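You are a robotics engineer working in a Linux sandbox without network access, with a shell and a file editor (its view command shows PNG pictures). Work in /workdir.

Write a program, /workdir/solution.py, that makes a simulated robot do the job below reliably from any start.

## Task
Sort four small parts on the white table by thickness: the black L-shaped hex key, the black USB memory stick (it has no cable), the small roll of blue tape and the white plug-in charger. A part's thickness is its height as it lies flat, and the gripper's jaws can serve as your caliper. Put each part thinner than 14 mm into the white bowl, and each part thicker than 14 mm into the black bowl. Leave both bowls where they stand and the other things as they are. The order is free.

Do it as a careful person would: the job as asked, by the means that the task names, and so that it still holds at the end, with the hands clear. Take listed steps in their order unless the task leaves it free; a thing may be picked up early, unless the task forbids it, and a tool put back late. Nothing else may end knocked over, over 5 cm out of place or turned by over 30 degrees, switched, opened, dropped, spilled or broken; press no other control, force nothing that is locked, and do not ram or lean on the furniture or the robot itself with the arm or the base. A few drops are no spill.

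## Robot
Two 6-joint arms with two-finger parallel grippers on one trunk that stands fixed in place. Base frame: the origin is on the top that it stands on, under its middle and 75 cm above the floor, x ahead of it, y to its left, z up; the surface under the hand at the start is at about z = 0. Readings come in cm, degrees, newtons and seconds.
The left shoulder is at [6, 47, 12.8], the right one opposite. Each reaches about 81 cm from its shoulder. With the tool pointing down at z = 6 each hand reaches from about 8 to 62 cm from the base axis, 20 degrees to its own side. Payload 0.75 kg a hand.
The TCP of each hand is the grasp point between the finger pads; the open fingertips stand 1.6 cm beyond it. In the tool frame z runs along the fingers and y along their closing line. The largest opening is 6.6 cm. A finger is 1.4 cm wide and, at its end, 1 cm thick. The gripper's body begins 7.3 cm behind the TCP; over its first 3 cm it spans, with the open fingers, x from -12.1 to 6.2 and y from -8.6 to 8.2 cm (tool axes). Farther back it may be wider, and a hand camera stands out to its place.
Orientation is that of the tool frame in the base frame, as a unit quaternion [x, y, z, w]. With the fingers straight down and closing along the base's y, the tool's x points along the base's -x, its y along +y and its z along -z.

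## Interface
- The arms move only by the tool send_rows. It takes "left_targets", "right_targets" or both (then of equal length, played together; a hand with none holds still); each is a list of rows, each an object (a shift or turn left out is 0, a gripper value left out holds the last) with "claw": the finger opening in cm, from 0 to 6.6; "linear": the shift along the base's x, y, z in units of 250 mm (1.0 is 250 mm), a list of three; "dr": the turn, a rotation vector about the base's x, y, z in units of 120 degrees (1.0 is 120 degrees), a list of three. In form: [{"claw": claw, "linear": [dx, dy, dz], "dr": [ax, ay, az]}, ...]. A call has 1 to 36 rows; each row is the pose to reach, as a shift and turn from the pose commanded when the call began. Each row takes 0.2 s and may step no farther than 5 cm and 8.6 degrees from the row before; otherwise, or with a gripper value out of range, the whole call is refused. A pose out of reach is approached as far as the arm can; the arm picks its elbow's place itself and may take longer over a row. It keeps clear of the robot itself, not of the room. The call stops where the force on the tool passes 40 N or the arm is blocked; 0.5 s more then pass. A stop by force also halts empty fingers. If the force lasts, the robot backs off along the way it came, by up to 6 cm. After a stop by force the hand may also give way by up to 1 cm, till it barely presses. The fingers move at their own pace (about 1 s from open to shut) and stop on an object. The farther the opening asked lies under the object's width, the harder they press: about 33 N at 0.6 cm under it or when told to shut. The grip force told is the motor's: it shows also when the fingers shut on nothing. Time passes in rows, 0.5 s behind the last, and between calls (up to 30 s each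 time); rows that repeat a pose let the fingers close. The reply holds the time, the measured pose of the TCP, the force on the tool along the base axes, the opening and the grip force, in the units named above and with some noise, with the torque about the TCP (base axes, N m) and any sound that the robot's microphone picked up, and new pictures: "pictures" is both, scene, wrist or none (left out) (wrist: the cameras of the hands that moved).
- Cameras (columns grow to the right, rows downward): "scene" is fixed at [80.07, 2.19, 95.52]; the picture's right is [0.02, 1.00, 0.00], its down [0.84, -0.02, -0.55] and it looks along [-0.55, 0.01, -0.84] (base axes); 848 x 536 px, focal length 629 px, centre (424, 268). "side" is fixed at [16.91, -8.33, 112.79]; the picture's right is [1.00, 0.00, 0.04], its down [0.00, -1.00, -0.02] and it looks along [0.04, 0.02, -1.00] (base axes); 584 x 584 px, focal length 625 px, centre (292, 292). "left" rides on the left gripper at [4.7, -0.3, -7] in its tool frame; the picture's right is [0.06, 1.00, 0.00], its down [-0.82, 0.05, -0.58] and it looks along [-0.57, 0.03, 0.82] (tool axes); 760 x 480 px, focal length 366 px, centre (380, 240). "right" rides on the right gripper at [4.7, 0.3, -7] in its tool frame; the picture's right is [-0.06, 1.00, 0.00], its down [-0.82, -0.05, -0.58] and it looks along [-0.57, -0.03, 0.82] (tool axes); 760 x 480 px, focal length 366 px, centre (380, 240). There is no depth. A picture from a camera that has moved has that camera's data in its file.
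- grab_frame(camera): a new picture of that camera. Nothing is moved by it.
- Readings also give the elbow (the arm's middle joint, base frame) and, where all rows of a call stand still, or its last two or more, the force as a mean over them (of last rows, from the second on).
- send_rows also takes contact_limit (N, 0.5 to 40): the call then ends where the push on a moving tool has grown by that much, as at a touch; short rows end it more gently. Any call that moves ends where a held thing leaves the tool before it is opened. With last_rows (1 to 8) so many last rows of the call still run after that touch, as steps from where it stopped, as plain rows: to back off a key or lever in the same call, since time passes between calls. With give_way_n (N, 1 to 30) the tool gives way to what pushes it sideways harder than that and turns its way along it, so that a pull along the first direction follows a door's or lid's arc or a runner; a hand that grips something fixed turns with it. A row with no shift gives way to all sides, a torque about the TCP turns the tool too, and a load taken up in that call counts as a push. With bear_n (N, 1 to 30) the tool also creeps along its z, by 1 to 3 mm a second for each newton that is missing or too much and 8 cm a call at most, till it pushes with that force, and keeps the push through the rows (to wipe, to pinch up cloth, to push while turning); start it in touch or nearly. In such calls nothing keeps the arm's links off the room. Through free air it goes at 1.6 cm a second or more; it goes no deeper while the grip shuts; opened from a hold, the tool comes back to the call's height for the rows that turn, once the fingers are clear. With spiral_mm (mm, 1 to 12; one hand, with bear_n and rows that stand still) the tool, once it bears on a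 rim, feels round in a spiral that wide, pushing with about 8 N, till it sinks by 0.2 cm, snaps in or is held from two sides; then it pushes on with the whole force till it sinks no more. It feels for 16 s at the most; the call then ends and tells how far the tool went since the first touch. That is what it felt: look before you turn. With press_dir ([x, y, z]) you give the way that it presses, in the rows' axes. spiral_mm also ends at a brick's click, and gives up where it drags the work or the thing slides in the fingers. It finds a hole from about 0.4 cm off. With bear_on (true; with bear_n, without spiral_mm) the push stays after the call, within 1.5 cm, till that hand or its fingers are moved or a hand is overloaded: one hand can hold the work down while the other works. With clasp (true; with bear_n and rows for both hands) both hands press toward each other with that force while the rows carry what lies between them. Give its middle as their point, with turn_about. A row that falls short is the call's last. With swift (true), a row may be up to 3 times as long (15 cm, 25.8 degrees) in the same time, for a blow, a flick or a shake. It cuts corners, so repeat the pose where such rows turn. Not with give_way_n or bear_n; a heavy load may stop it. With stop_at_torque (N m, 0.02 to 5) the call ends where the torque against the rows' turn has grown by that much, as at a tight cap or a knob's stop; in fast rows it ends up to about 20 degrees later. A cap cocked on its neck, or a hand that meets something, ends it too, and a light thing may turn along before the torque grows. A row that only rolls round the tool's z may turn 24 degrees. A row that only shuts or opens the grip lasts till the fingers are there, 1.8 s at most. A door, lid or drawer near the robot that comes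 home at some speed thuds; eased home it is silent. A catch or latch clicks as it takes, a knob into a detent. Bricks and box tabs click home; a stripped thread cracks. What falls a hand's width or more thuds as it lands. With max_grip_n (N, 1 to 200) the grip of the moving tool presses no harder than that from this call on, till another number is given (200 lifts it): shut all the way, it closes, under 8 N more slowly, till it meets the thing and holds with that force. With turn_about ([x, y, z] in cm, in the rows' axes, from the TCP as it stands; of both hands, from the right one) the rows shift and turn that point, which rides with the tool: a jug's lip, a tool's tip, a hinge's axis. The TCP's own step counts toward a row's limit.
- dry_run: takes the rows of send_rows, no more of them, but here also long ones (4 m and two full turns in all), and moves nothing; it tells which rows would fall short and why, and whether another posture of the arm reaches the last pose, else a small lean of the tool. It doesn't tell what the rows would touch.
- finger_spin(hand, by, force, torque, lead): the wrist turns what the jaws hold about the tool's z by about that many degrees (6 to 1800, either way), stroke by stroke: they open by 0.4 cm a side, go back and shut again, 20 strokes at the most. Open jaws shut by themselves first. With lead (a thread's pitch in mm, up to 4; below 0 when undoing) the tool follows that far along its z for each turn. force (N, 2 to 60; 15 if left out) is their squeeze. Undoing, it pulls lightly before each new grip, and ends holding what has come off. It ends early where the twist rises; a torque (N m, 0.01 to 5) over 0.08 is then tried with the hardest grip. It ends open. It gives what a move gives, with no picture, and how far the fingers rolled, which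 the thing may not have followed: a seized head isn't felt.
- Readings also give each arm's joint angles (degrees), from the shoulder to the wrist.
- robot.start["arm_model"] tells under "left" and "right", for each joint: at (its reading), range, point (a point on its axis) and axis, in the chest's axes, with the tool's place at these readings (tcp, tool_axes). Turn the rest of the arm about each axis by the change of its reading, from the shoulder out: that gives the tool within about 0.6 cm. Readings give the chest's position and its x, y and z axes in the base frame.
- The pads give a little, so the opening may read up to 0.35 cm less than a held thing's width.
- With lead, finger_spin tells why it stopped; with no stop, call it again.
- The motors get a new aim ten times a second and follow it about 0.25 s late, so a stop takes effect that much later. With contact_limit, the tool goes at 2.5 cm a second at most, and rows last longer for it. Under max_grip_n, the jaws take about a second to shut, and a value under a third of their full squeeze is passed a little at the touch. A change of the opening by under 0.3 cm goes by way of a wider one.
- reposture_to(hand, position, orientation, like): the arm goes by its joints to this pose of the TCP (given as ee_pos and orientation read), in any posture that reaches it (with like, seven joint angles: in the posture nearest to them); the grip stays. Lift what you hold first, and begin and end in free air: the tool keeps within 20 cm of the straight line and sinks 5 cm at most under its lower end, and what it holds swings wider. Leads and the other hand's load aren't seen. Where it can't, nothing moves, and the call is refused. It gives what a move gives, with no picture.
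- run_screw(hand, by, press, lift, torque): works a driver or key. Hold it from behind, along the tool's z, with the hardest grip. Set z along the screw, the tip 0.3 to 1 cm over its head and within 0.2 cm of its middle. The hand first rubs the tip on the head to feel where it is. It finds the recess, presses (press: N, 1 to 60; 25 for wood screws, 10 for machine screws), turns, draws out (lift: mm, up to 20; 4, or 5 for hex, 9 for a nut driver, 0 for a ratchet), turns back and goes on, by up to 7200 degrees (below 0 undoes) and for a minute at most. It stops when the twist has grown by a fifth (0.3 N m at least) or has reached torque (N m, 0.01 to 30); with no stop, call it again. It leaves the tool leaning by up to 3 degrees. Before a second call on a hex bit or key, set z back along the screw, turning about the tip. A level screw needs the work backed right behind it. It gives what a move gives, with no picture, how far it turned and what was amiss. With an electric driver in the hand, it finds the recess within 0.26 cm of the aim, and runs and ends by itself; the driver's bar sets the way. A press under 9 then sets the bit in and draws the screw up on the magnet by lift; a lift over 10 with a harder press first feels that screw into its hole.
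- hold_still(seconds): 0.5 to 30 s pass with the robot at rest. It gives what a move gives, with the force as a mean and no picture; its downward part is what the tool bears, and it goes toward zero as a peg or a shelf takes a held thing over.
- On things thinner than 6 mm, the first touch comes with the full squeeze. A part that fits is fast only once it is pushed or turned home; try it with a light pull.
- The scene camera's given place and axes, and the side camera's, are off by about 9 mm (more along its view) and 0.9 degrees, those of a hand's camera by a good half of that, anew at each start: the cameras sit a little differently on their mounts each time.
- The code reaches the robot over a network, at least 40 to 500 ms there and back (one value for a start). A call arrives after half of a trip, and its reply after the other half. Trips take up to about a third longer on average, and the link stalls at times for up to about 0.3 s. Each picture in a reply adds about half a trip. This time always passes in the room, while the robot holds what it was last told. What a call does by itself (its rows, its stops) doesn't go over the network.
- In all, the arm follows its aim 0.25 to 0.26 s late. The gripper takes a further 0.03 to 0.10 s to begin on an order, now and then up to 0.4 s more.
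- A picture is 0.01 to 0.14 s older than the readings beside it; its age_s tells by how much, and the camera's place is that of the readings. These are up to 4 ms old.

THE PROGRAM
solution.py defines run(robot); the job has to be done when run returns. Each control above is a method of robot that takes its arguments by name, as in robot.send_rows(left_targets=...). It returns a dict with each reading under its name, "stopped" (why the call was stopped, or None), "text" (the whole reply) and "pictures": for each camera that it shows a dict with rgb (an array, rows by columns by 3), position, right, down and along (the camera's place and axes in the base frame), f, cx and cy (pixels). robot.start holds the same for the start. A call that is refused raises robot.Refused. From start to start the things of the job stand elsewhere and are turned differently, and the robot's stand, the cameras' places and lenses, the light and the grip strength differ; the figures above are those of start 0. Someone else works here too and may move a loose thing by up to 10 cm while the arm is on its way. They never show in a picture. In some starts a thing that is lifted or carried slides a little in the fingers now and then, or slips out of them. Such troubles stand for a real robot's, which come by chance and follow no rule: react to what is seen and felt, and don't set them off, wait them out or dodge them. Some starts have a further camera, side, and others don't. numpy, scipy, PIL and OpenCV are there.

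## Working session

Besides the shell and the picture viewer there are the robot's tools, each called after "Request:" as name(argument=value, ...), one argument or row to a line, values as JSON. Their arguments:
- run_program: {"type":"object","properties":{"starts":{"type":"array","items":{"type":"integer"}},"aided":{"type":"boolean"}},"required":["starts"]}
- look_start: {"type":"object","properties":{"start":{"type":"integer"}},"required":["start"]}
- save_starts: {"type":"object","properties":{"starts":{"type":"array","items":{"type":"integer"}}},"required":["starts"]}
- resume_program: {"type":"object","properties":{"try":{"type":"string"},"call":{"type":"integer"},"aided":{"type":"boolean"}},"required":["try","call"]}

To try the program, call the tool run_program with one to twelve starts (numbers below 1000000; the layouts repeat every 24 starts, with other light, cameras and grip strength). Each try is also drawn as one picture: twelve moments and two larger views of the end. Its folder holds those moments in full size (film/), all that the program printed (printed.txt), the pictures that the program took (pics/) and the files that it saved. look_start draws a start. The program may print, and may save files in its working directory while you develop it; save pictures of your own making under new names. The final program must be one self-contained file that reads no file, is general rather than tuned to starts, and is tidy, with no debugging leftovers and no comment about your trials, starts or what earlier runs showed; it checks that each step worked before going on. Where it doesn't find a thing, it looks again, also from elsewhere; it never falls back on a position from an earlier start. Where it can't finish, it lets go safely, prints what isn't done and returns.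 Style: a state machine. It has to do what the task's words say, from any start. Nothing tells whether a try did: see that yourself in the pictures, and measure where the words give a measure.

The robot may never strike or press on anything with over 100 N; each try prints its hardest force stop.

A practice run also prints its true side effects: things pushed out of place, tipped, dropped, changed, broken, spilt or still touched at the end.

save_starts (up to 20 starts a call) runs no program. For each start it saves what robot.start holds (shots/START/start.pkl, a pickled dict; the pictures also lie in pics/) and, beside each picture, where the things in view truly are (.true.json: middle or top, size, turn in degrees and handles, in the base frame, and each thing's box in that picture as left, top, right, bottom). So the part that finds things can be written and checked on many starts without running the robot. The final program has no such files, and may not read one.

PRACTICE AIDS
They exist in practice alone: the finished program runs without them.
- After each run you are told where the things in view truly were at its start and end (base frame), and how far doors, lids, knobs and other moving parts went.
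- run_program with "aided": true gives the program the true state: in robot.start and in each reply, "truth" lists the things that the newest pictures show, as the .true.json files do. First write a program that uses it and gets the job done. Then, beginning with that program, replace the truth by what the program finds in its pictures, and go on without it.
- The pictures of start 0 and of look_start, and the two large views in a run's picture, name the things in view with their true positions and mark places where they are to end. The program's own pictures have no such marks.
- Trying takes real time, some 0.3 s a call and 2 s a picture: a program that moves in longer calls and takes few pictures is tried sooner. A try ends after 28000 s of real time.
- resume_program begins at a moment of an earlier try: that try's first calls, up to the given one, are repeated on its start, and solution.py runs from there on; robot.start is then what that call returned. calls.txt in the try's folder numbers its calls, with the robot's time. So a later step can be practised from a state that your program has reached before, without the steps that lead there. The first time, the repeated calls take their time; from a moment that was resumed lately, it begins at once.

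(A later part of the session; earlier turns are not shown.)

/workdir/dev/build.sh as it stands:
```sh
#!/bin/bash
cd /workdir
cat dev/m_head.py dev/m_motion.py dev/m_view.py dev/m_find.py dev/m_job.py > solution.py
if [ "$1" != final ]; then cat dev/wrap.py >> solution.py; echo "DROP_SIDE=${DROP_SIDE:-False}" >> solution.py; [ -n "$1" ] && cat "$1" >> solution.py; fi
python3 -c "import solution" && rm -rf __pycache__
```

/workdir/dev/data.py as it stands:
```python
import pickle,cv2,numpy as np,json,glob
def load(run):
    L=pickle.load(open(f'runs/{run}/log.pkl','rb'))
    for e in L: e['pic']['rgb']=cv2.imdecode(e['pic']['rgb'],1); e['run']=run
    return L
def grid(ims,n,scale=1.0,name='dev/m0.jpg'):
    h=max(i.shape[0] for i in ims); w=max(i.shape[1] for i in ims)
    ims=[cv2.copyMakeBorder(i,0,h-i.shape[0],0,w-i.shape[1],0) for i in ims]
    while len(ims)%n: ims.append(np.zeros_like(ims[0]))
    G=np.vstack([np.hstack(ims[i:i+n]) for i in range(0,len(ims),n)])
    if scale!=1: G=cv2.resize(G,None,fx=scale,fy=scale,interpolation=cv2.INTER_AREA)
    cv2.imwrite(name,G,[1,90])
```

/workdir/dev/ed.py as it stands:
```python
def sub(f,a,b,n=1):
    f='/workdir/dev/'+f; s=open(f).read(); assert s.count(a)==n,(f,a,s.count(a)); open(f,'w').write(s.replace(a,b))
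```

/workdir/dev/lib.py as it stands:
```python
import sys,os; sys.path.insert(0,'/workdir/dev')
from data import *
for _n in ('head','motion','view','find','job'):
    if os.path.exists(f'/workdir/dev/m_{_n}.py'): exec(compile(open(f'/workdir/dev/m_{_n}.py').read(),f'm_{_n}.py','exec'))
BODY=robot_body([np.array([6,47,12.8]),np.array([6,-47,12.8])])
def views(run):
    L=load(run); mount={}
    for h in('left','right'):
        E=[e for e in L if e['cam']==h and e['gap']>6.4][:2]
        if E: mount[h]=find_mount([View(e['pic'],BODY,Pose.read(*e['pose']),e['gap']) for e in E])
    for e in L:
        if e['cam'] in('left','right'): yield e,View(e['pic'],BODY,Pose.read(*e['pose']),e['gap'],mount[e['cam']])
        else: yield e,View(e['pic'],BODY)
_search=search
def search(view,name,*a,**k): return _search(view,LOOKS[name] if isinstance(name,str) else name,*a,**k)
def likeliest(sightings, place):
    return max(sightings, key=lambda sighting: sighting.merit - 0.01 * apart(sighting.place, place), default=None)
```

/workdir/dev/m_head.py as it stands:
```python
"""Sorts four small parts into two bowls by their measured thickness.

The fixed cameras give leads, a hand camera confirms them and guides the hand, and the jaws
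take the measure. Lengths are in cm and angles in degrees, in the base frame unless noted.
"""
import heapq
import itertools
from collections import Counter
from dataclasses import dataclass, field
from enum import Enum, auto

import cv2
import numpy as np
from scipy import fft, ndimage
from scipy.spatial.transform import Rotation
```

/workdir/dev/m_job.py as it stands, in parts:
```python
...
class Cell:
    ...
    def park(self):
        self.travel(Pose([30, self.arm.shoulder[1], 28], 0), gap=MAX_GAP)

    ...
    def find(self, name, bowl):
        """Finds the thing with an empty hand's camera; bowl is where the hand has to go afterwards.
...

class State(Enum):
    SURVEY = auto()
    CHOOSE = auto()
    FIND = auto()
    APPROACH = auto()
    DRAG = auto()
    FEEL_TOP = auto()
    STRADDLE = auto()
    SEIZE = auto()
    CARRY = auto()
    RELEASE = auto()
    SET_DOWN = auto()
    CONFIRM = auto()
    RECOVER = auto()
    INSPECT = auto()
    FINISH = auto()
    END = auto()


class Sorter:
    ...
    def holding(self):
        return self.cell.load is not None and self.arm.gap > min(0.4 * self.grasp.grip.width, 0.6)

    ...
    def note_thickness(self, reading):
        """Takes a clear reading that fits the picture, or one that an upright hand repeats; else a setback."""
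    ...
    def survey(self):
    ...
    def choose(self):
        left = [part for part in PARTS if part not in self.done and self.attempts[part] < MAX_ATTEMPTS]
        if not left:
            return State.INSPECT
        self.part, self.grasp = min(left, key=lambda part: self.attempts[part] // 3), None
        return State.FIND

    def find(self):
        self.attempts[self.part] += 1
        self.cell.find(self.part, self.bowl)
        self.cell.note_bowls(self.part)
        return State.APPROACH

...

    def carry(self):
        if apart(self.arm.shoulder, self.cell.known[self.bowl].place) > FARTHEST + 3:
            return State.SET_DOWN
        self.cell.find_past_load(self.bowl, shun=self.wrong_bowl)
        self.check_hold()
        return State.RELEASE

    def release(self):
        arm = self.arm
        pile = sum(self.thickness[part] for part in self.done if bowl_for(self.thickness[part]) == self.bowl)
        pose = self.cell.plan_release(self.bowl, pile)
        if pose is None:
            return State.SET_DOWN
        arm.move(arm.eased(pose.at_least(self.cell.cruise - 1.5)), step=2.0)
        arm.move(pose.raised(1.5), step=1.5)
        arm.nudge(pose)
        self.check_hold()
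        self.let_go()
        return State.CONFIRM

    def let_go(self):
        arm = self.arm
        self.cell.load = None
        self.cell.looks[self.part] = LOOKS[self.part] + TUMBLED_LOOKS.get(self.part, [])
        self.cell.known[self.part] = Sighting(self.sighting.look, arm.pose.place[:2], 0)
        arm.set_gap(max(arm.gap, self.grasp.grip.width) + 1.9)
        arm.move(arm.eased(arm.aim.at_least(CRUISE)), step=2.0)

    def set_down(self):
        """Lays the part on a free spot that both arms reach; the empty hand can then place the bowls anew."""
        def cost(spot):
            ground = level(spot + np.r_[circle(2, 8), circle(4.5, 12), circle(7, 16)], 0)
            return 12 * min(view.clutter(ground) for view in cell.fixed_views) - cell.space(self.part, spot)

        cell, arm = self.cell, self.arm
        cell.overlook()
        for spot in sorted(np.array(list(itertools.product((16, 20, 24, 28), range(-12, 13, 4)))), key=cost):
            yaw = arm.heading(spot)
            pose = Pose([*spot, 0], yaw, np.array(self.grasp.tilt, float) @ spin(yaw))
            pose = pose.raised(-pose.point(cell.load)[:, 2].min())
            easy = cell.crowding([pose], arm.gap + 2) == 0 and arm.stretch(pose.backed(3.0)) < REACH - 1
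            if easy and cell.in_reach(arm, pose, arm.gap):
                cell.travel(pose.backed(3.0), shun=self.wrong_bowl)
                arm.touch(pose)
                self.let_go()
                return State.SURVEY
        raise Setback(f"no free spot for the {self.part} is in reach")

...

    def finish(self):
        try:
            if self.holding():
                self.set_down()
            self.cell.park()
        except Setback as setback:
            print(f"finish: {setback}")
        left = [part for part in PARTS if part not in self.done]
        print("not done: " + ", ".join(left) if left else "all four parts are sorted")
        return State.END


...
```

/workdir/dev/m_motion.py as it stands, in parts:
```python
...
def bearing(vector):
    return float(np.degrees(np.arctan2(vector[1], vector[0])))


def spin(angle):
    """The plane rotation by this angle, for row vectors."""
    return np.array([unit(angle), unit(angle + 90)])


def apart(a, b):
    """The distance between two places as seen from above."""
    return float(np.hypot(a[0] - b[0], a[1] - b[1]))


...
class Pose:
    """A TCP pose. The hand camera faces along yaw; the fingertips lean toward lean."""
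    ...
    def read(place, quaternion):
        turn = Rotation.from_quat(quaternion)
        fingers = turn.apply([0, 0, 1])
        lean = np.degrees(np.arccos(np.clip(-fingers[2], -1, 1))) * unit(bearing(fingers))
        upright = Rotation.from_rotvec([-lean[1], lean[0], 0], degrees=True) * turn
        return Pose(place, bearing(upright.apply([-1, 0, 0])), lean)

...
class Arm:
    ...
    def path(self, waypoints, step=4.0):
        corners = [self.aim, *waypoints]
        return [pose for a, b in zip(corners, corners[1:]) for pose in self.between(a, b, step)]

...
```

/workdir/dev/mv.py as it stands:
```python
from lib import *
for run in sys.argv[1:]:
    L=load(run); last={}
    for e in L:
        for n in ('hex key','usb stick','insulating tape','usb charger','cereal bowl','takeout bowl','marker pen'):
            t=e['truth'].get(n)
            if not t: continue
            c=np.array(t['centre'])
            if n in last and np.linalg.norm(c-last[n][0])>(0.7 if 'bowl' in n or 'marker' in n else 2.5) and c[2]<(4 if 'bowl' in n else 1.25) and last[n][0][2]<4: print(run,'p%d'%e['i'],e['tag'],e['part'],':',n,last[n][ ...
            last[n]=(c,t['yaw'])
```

```bash
cd /workdir; OMP_NUM_THREADS=1 python3 dev/mv.py 038_start174 038_start150 038_start179; sed -n '/^CARRY charger/,/^CHOOSE/p' runs/038_start174/trace.txt; sed -n '/^CARRY tape/,/^CHOOSE/p' runs/038_start174/trace.txt; grep -n "p[0-9]* wrist black" runs/038_start174/trace.txt
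```

```text
038_start174 p12 confirm charger : takeout bowl [52.   8.6] -20 -> [51.8  9.4] -26
038_start179 p8 approach charger : usb charger [22.7 16.7] 133 -> [18.2 10.7] 139
CARRY charger #53 t78
      #56 t81 l [19.51, 16.35, 15.59] g3.47 F[1.0, -1.0, -8.0] 
      #57 t84 l [46.92, 14.17, 16.23] g3.47 F[-19.0, 14.0, -7.0] 
    p11 wrist black bowl: [L0 1.00 s0.40 e[-0.1, 1.4]]
RELEASE charger #58 t84
      #60 t86 l [51.56, 10.5, 14.83] g3.47 F[-9.0, 6.0, 1.0] 
      #61 t89 l [51.56, 10.4, 5.17] g3.47 F[3.0, -2.0, 5.0] 
      #62 t90 l [51.71, 10.36, 2.97] g3.47 F[-13.0, 11.0, 2.0] 
      #63 t91 l [51.77, 10.29, 2.95] g5.37 F[-3.0, 4.0, 3.0] 
      #64 t94 l [52.07, 10.0, 13.64] g5.37 F[6.0, -6.0, -4.0] 
CONFIRM charger #64 t94
      #66 t95 l [48.71, 12.39, 14.06] g6.60 F[7.0, -5.0, -4.0] 
    p12 wrist black bowl: [L0 1.00 s0.62 e[-0.3, 1.3]] [L0 0.27 s0.83 e[2.5, 1.8]]
    p12 inbowl white 14.3
CHOOSE charger #67 t95
CARRY tape #112 t146
      #115 t149 l [34.17, 2.57, 14.45] g1.27 F[-0.0, 0.0, -7.0] 
      #116 t151 l [44.17, 11.19, 14.48] g1.27 F[20.0, -19.0, 4.0] 
    p18 wrist black bowl: [L0 1.00 s0.38 e[0.2, 1.1]] [L0 0.88 s0.35 e[1.2, 1.4]]
RELEASE tape #117 t151
      #119 t153 l [53.1, 12.85, 14.67] g1.27 F[-6.0, 4.0, 1.0] 
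      #120 t155 l [53.28, 12.9, 7.51] g1.27 F[4.0, -3.0, 6.0] 
      #121 t156 l [53.43, 12.77, 5.77] g1.27 F[3.0, -1.0, 6.0] 
      #122 t158 l [53.44, 12.83, 5.52] g3.28 F[5.0, -2.0, 5.0] 
      #123 t160 l [53.38, 12.8, 13.58] g3.28 F[3.0, -1.0, -7.0] 
CONFIRM tape #123 t160
      #125 t161 l [48.74, 13.35, 14.09] g6.54 F[8.0, -6.0, -4.0] 
    p19 wrist black bowl: [L0 1.00 s0.75 e[-0.2, 1.2]] [L0 0.23 s0.62 e[1.5, -7.4]]
    p19 inbowl blue 27.7
CHOOSE tape #126 t161
22:    p5 wrist black bowl: [L0 1.00 s0.69 e[-0.1, 1.4]]
71:    p11 wrist black bowl: [L0 1.00 s0.40 e[-0.1, 1.4]]
80:    p12 wrist black bowl: [L0 1.00 s0.62 e[-0.3, 1.3]] [L0 0.27 s0.83 e[2.5, 1.8]]
87:    p13 wrist black bowl: 
137:    p18 wrist black bowl: [L0 1.00 s0.38 e[0.2, 1.1]] [L0 0.88 s0.35 e[1.2, 1.4]]
146:    p19 wrist black bowl: [L0 1.00 s0.75 e[-0.2, 1.2]] [L0 0.23 s0.62 e[1.5, -7.4]]
```

```bash
cd /workdir; cat > /tmp/t11.py <<'EOF'
import sys,glob; sys.path.insert(0,'/workdir/dev')
from lib import *
for d in sorted(glob.glob('runs/03[678]_*')):
    L=load(d[5:]); prev=None
    for e in L:
        if e['tag']=='carry' and e['cam'] in('left','right'): prev=e
        if e['tag']=='confirm' and prev is not None and e['part']=='charger':
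            b0=np.array(prev['truth']['takeout bowl']['centre'][:2]); b1=np.array(e['truth']['takeout bowl']['centre'][:2]); t=e['truth']['usb charger']
            c=np.array(t['centre'][:2])+np.array([-.75,0])@spin(t['yaw'])
            sh=np.array([6,47 if prev['cam']=='left' else -47]); h=bearing(b0-sh)
            P=Pose.read(*prev['pose']); f=[x for x in prev['found'] if x[0]=='black bowl']
            est=f[0][1][:,:2].mean(axis=0) if f else b0*np.nan
            print(d[5:],prev['cam'][0],'dist %.0f lean %.0f'%(apart(b0,sh),np.linalg.norm(P.lean)),'est',((est-b0)@spin(-h)).round(1),'landed',((c-b0)@spin(-h)).round(1),'bowl moved',((b1-b0)@spin(-h)).round(1)); prev=None
EOF
OMP_NUM_THREADS=1 python3 /tmp/t11.py | sort -k4 -n
```

```text
037_start159 l dist 47 lean 1 est [ 0.1 -0.3] landed [-0.2  0.1] bowl moved [0. 0.]
037_start163 l dist 50 lean 1 est [-0.3  0.1] landed [-0.2  0.1] bowl moved [0. 0.]
036_start149 l dist 51 lean 1 est [ 0.3 -0.2] landed [0.3 0. ] bowl moved [0. 0.]
036_start152 l dist 51 lean 1 est [0.4 0.3] landed [-0.1  0.3] bowl moved [0. 0.]
036_start153 l dist 51 lean 1 est [-0.4  1. ] landed [-0.4  0.6] bowl moved [0. 0.]
036_start157 l dist 51 lean 2 est [ 0.2 -0.4] landed [-0.1 -0. ] bowl moved [0. 0.]
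037_start152 l dist 51 lean 1 est [0.4 0.2] landed [-0.1  0.5] bowl moved [0. 0.]
038_start173 l dist 51 lean 0 est [ 0.2 -0.1] landed [-0.  0.] bowl moved [0. 0.]
038_start176 l dist 51 lean 1 est [0.5 0.3] landed [0.  0.8] bowl moved [0. 0.]
038_start177 l dist 51 lean 2 est [-0.5  0.4] landed [-0.7  0.2] bowl moved [0. 0.]
036_start151 l dist 52 lean 1 est [-0.8  0.7] landed [-0.4  0.6] bowl moved [0. 0.]
037_start161 l dist 52 lean 1 est [ 0.2 -0.7] landed [0.2 0.2] bowl moved [0. 0.]
038_start170 l dist 52 lean 1 est [ 0.3 -0.2] landed [0.  0.1] bowl moved [0. 0.]
038_start175 l dist 52 lean 1 est [-0.9  0.8] landed [-0.7  0.4] bowl moved [0. 0.]
037_start169 l dist 54 lean 1 est [-0.5  0.7] landed [-0.6  0.5] bowl moved [0. 0.]
038_start171 l dist 54 lean 0 est [0.4 0.9] landed [0.8 0.9] bowl moved [0. 0.]
036_start156 l dist 55 lean 1 est [ 0.6 -0.9] landed [ 0.6 -0.2] bowl moved [0. 0.]
037_start164 l dist 55 lean 1 est [-0.6 -0.1] landed [-0.5 -0.2] bowl moved [0. 0.]
038_start180 l dist 55 lean 1 est [ 0.5 -1.1] landed [ 0.4 -0.6] bowl moved [0. 0.]
037_start162 l dist 56 lean 0 est [-1.3  0.5] landed [-0.8  0.2] bowl moved [0. 0.]
036_start168 r dist 57 lean 2 est [0.7 0.5] landed [ 0.8 -0.2] bowl moved [0. 0.]
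037_start158 r dist 57 lean 2 est [0.9 0.1] landed [ 0.5 -0.5] bowl moved [0. 0.]
036_start148 r dist 59 lean 1 est [-0.4 -0.2] landed [-0.3  0.2] bowl moved [0. 0.]
036_start154 l dist 59 lean 0 est [-0.1 -0.7] landed [-0.1 -0.7] bowl moved [0. 0.]
037_start166 l dist 59 lean 0 est [ 1.2 -0.9] landed [ 0.7 -0.4] bowl moved [0. 0.]
038_start172 r dist 59 lean 1 est [-0.3 -0.2] landed [-0.2  0.2] bowl moved [0. 0.]
038_start178 l dist 59 lean 0 est [-0.2 -0.7] landed [-1.2 -0.9] bowl moved [0. 0.]
036_start150 l dist 60 lean 1 est [-1.2  0.7] landed [-1.3  0.7] bowl moved [-0.2  0.2]
036_start155 l dist 60 lean 3 est [-0.3 -0.6] landed [-0.5 -0.8] bowl moved [0. 0.]
037_start150 l dist 60 lean 1 est [-1.2  0.6] landed [-1.3  0.4] bowl moved [0. 0.]
037_start167 l dist 60 lean 3 est [-0.2 -0.2] landed [ 0.1 -0.1] bowl moved [0. 0.]
038_start150 l dist 60 lean 1 est [-1.2  0.6] landed [-1.5  1. ] bowl moved [-0.3  0.2]
038_start174 l dist 60 lean 1 est [-0.9  1. ] landed [-2.   1.2] bowl moved [-0.7  0.5]
038_start179 l dist 60 lean 2 est [-0.2 -0.9] landed [-1.  -1.5] bowl moved [-0.2 -0.3]
037_start160 l dist 61 lean 3 est [-0.6  0.2] landed [-0.9  1. ] bowl moved [0. 0.]
036_start165 r dist 62 lean 6 est [-1.1  0.6] landed [0.2 0.6] bowl moved [-0.1  0.1]
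```

```bash
cd /workdir; dev/build.sh final; wc -l solution.py; python3 -m pyflakes solution.py 2>&1 | head; python3 -m pycodestyle --max-line-length=120 solution.py 2>&1 | head; awk 'length>120{print FILENAME": "FNR": "length}' solution.py; cat > /tmp/unused.py <<'EOF'
import ast,re,collections
s=open('/workdir/solution.py').read(); t=ast.parse(s)
names=set()
for n in ast.walk(t):
    if isinstance(n,(ast.FunctionDef,ast.ClassDef)): names.add(n.name)
    if isinstance(n,ast.Assign):
        for x in n.targets:
            for y in ast.walk(x):
                if isinstance(y,ast.Name): names.add(y.id)
                if isinstance(y,ast.Attribute): names.add(y.attr)
    if isinstance(n,(ast.Import,ast.ImportFrom)):
        for a in n.names: names.add((a.asname or a.name).split('.')[0])
for n in sorted(names):
    if len(re.findall(r'\b'+re.escape(n)+r'\b',s))<2: print('once:',n)
for f in ast.walk(t):
    if isinstance(f,ast.FunctionDef):
        used=collections.Counter(x.id for x in ast.walk(f) if isinstance(x,ast.Name) and isinstance(x.ctx,ast.Load))
        for a in f.args.args:
            if a.arg not in used and a.arg!='self': print('unused arg',f.name,a.arg)
        for x in ast.walk(f):
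            if isinstance(x,ast.Name) and isinstance(x.ctx,ast.Store) and x.id not in used and x.id!='_': print('unused local',f.name,x.id)
EOF
python3 /tmp/unused.py; grep -n -i "start\b\|trial\|earlier\|debug\|truth\|open(\|todo" solution.py
```

```text
1493 solution.py
python3.13: No module named pyflakes
python3.13: No module named pycodestyle
once: __post_init__
once: approach
once: carry
once: choose
once: confirm
once: feel_top
once: inspect
once: recover
once: release
once: seize
once: straddle
once: survey
137:    start: np.ndarray
142:        line = self.end - self.start
143:        along = np.clip((points - self.start) @ line / (line @ line), 0, 1)
144:        return np.linalg.norm(points - self.start - along[..., None] * line, axis=-1) - self.radius
188:        start = robot.start
189:        self.shoulder = np.add(start["arm_model"][name]["point"][1], start["chest position"])
190:        self.reply = start
960:            views = [View(self.robot.start["pictures"][self.arm.name], self.body, self.arm.pose, self.arm.gap)]
969:                            for camera in ("scene", "side") if camera in self.robot.start["pictures"]]
1287:        repeats = upright and any(abs(reading - earlier) < 0.15 for earlier in self.readings[self.part])
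```

```bash
cd /workdir; sed -n '/^class Sorter/,$p' solution.py | sed -n 1,120p
```

```text
class Sorter:
    """Each state is the method of its name: it does one step, checks it and returns the next state."""

    def __init__(self, robot):
        self.cell = Cell(robot)
        self.part = None
        self.grasp = None
        self.top = None                 # the fingertips' height on the part's top
        self.readings = {part: [] for part in PARTS}
        self.thickness = {}
        self.failed = {part: [] for part in PARTS}      # grasps that did not work out where it lies
        self.attempts = Counter()
        self.done = set()
        self.areas = Counter()          # how much of each colour each bowl has shown
        self.inspections = 0

    def run(self):
        state, setbacks = State.SURVEY, Counter()
        while state is not State.END:
            try:
                following = getattr(self, state.name.lower())()
                setbacks[state] = 0
            except Setback as setback:
                print(f"{state.name.lower()}: {setback}")
                setbacks[state] += 1
                if state in (State.SURVEY, State.RECOVER, State.INSPECT) and setbacks[state] > 3:
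                    following = State.FINISH
                else:
                    following = State.SURVEY if state is State.SURVEY else State.RECOVER
            state = following

    @property
    def arm(self):
        return self.cell.arm

    @property
    def sighting(self):
        return self.cell.known[self.part]

    @property
    def bowl(self):
        """The part's bowl; until it is measured, the one that its looks suggest."""
        return bowl_for(self.thickness.get(self.part, LOOKS[self.part][0].height))

    @property
    def wrong_bowl(self):
        return next(name for name in BOWLS if name != self.bowl)

    def holding(self):
        return self.cell.load is not None and self.arm.gap > min(0.4 * self.grasp.grip.width, 0.6)

    def check_hold(self):
        if not self.holding():
            raise Setback(f"the {self.part} slipped out")

    def over_part(self, height):
        return self.grasp.pose(self.sighting, self.sighting.look.height + height)

    def on_top(self):
        return self.grasp.pose(self.sighting, 0).raised(self.sighting.look.height)

    def withdraw(self):
        """Backs out along the fingers, then rises to the cruising height."""
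        out = self.arm.eased(self.arm.aim.backed(9 - self.arm.aim.place[2]))
        self.arm.move(out, self.arm.eased(out.at_least(CRUISE)), step=2.0)

    def note_thickness(self, reading):
        """Takes a clear reading that fits the picture, or one that an upright hand repeats; else a setback."""
        clear = abs(reading - LIMIT) > 0.25 and abs(reading - self.sighting.look.height) < 0.45
        upright = np.hypot(*self.grasp.tilt) < 16
        repeats = upright and any(abs(reading - earlier) < 0.15 for earlier in self.readings[self.part])
        self.readings[self.part].append(reading)
        if reading < 0.2 or not (clear or repeats):
            raise Setback(f"doubtful reading of {10 * reading:.0f} mm for the {self.part}")
        self.thickness[self.part] = reading
        print(f"{self.part}: {10 * reading:.0f} mm thick, for the {self.bowl}")

    def survey(self):
        cell = self.cell
        if not cell.fixed_views:
            cell.calibrate()
        cell.overlook()
        for name in LOOKS.keys() - cell.known.keys():
            for lead in cell.leads(name)[:1]:
                cell.known[name] = lead
        for name in BOWLS:
            cell.find(name, name)
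        return State.CHOOSE

    def choose(self):
        left = [part for part in PARTS if part not in self.done and self.attempts[part] < MAX_ATTEMPTS]
        if not left:
            return State.INSPECT
        self.part, self.grasp = min(left, key=lambda part: self.attempts[part] // 3), None
        return State.FIND

    def find(self):
        self.attempts[self.part] += 1
        self.cell.find(self.part, self.bowl)
        self.cell.note_bowls(self.part)
        return State.APPROACH

    def approach(self):
        """Comes down over the part in two stages, and begins anew if it turns out to lie elsewhere."""
        cell, self.top = self.cell, None
        for _ in range(4):
            self.grasp = cell.plan_grasp(self.part, self.bowl, self.failed[self.part])
            cell.travel(*cell.vantage(self.over_part(7.0), self.grasp.gap))
            planned = cell.grasp_cost(self.grasp, self.sighting)
            if not cell.follow(self.part, 3.0) or cell.grasp_cost(self.grasp, self.sighting) > planned + 2.5:
                continue
            self.arm.move(self.arm.eased(self.over_part(6.5)), self.over_part(HOVER), gap=self.grasp.gap, step=1.2)
            if cell.follow(self.part, 1.5):
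                if self.grasp.drags:
                    return State.DRAG
                slim = self.grasp.grip.width < 1
                return State.STRADDLE if slim or self.part in self.thickness else State.FEEL_TOP
            self.arm.move(self.arm.eased(self.arm.aim.backed(4.5)))
        raise Setback(f"the {self.part} does not stay in one place")
```

```bash
cd /workdir/dev; cat > /tmp/e6.py <<'EOF'
import sys; sys.path.insert(0,'/workdir/dev')
from ed import sub
sub('m_job.py','''class State(Enum):
''','''class State(Enum):
    """After the survey, each part goes from CHOOSE to CONFIRM; any setback leads to RECOVER."""
''')
sub('m_job.py','''    def survey(self):
''','''    def survey(self):
        """Gets an overview from the fixed cameras and places both bowls with a hand camera."""
''')
sub('m_job.py','''    def choose(self):
''','''    def choose(self):
        """Picks the next part; one that keeps failing waits for the others."""
''')
sub('m_job.py','''    def find(self):
''','''    def find(self):
        """Places the part, and the bowls beside it, with a hand camera."""
''')
sub('m_job.py','''    def carry(self):
''','''    def carry(self):
        """Brings the part over its bowl and makes sure where that stands now."""
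''')
sub('m_job.py','''    def release(self):
''','''    def release(self):
        """Lowers the part into its bowl and lets go."""
''')
sub('m_job.py','''    def finish(self):
        try:
            if self.holding():
                self.set_down()
            self.cell.park()
        except Setback as setback:
            print(f"finish: {setback}")
''','''    def finish(self):
        """Lays down what the hand still holds, parks it and tells what is not done."""
        for _ in range(3):
            try:
                if self.holding():
                    self.set_down()
                self.cell.park()
                break
            except Setback as setback:
                print(f"finish: {setback}")
''')
# let_go is a helper, not a state: keep it with the other helpers
s=open('m_job.py').read()
a=s.index('    def let_go(self):'); b=s.index('    def set_down(self):')
blk=s[a:b]; s=s[:a]+s[b:]
blk=blk.replace('    def let_go(self):\n','    def let_go(self):\n        """Opens the jaws and rises; from now on the part may lie any way up."""\n')
c=s.index('    def note_thickness(self')
s=s[:c]+blk+s[c:]
open('m_job.py','w').write(s)
EOF
python3 /tmp/e6.py; cd ..; dev/build.sh final; awk 'length>120{print FILENAME": "FNR": "length}' solution.py; tail -32 solution.py; md5sum solution.py; cp solution.py dev/final_a.py
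```

```text
        return State.CHOOSE

    def inspect(self):
        """Makes sure that no part that counts as sorted still lies on the table."""
        cell = self.cell
        self.inspections += 1
        cell.overlook()
        for part in sorted(self.done):
            bowl = bowl_for(self.thickness[part])
            for lead in cell.leads(part, least=0.85)[:2]:
                if distance(lead.outline, cell.body).min() > 1.5 and cell.spot(part, lead.place, CRUISE, bowl):
                    self.done.remove(part)
                    return State.CHOOSE if self.inspections < 3 else State.FINISH
        return State.FINISH

    def finish(self):
        """Lays down what the hand still holds, parks it and tells what is not done."""
        for _ in range(3):
            try:
                if self.holding():
                    self.set_down()
                self.cell.park()
                break
            except Setback as setback:
                print(f"finish: {setback}")
        left = [part for part in PARTS if part not in self.done]
        print("not done: " + ", ".join(left) if left else "all four parts are sorted")
        return State.END


def run(robot):
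    Sorter(robot).run()
9a33cc923a22767840d266b7f44412e9  solution.py
```

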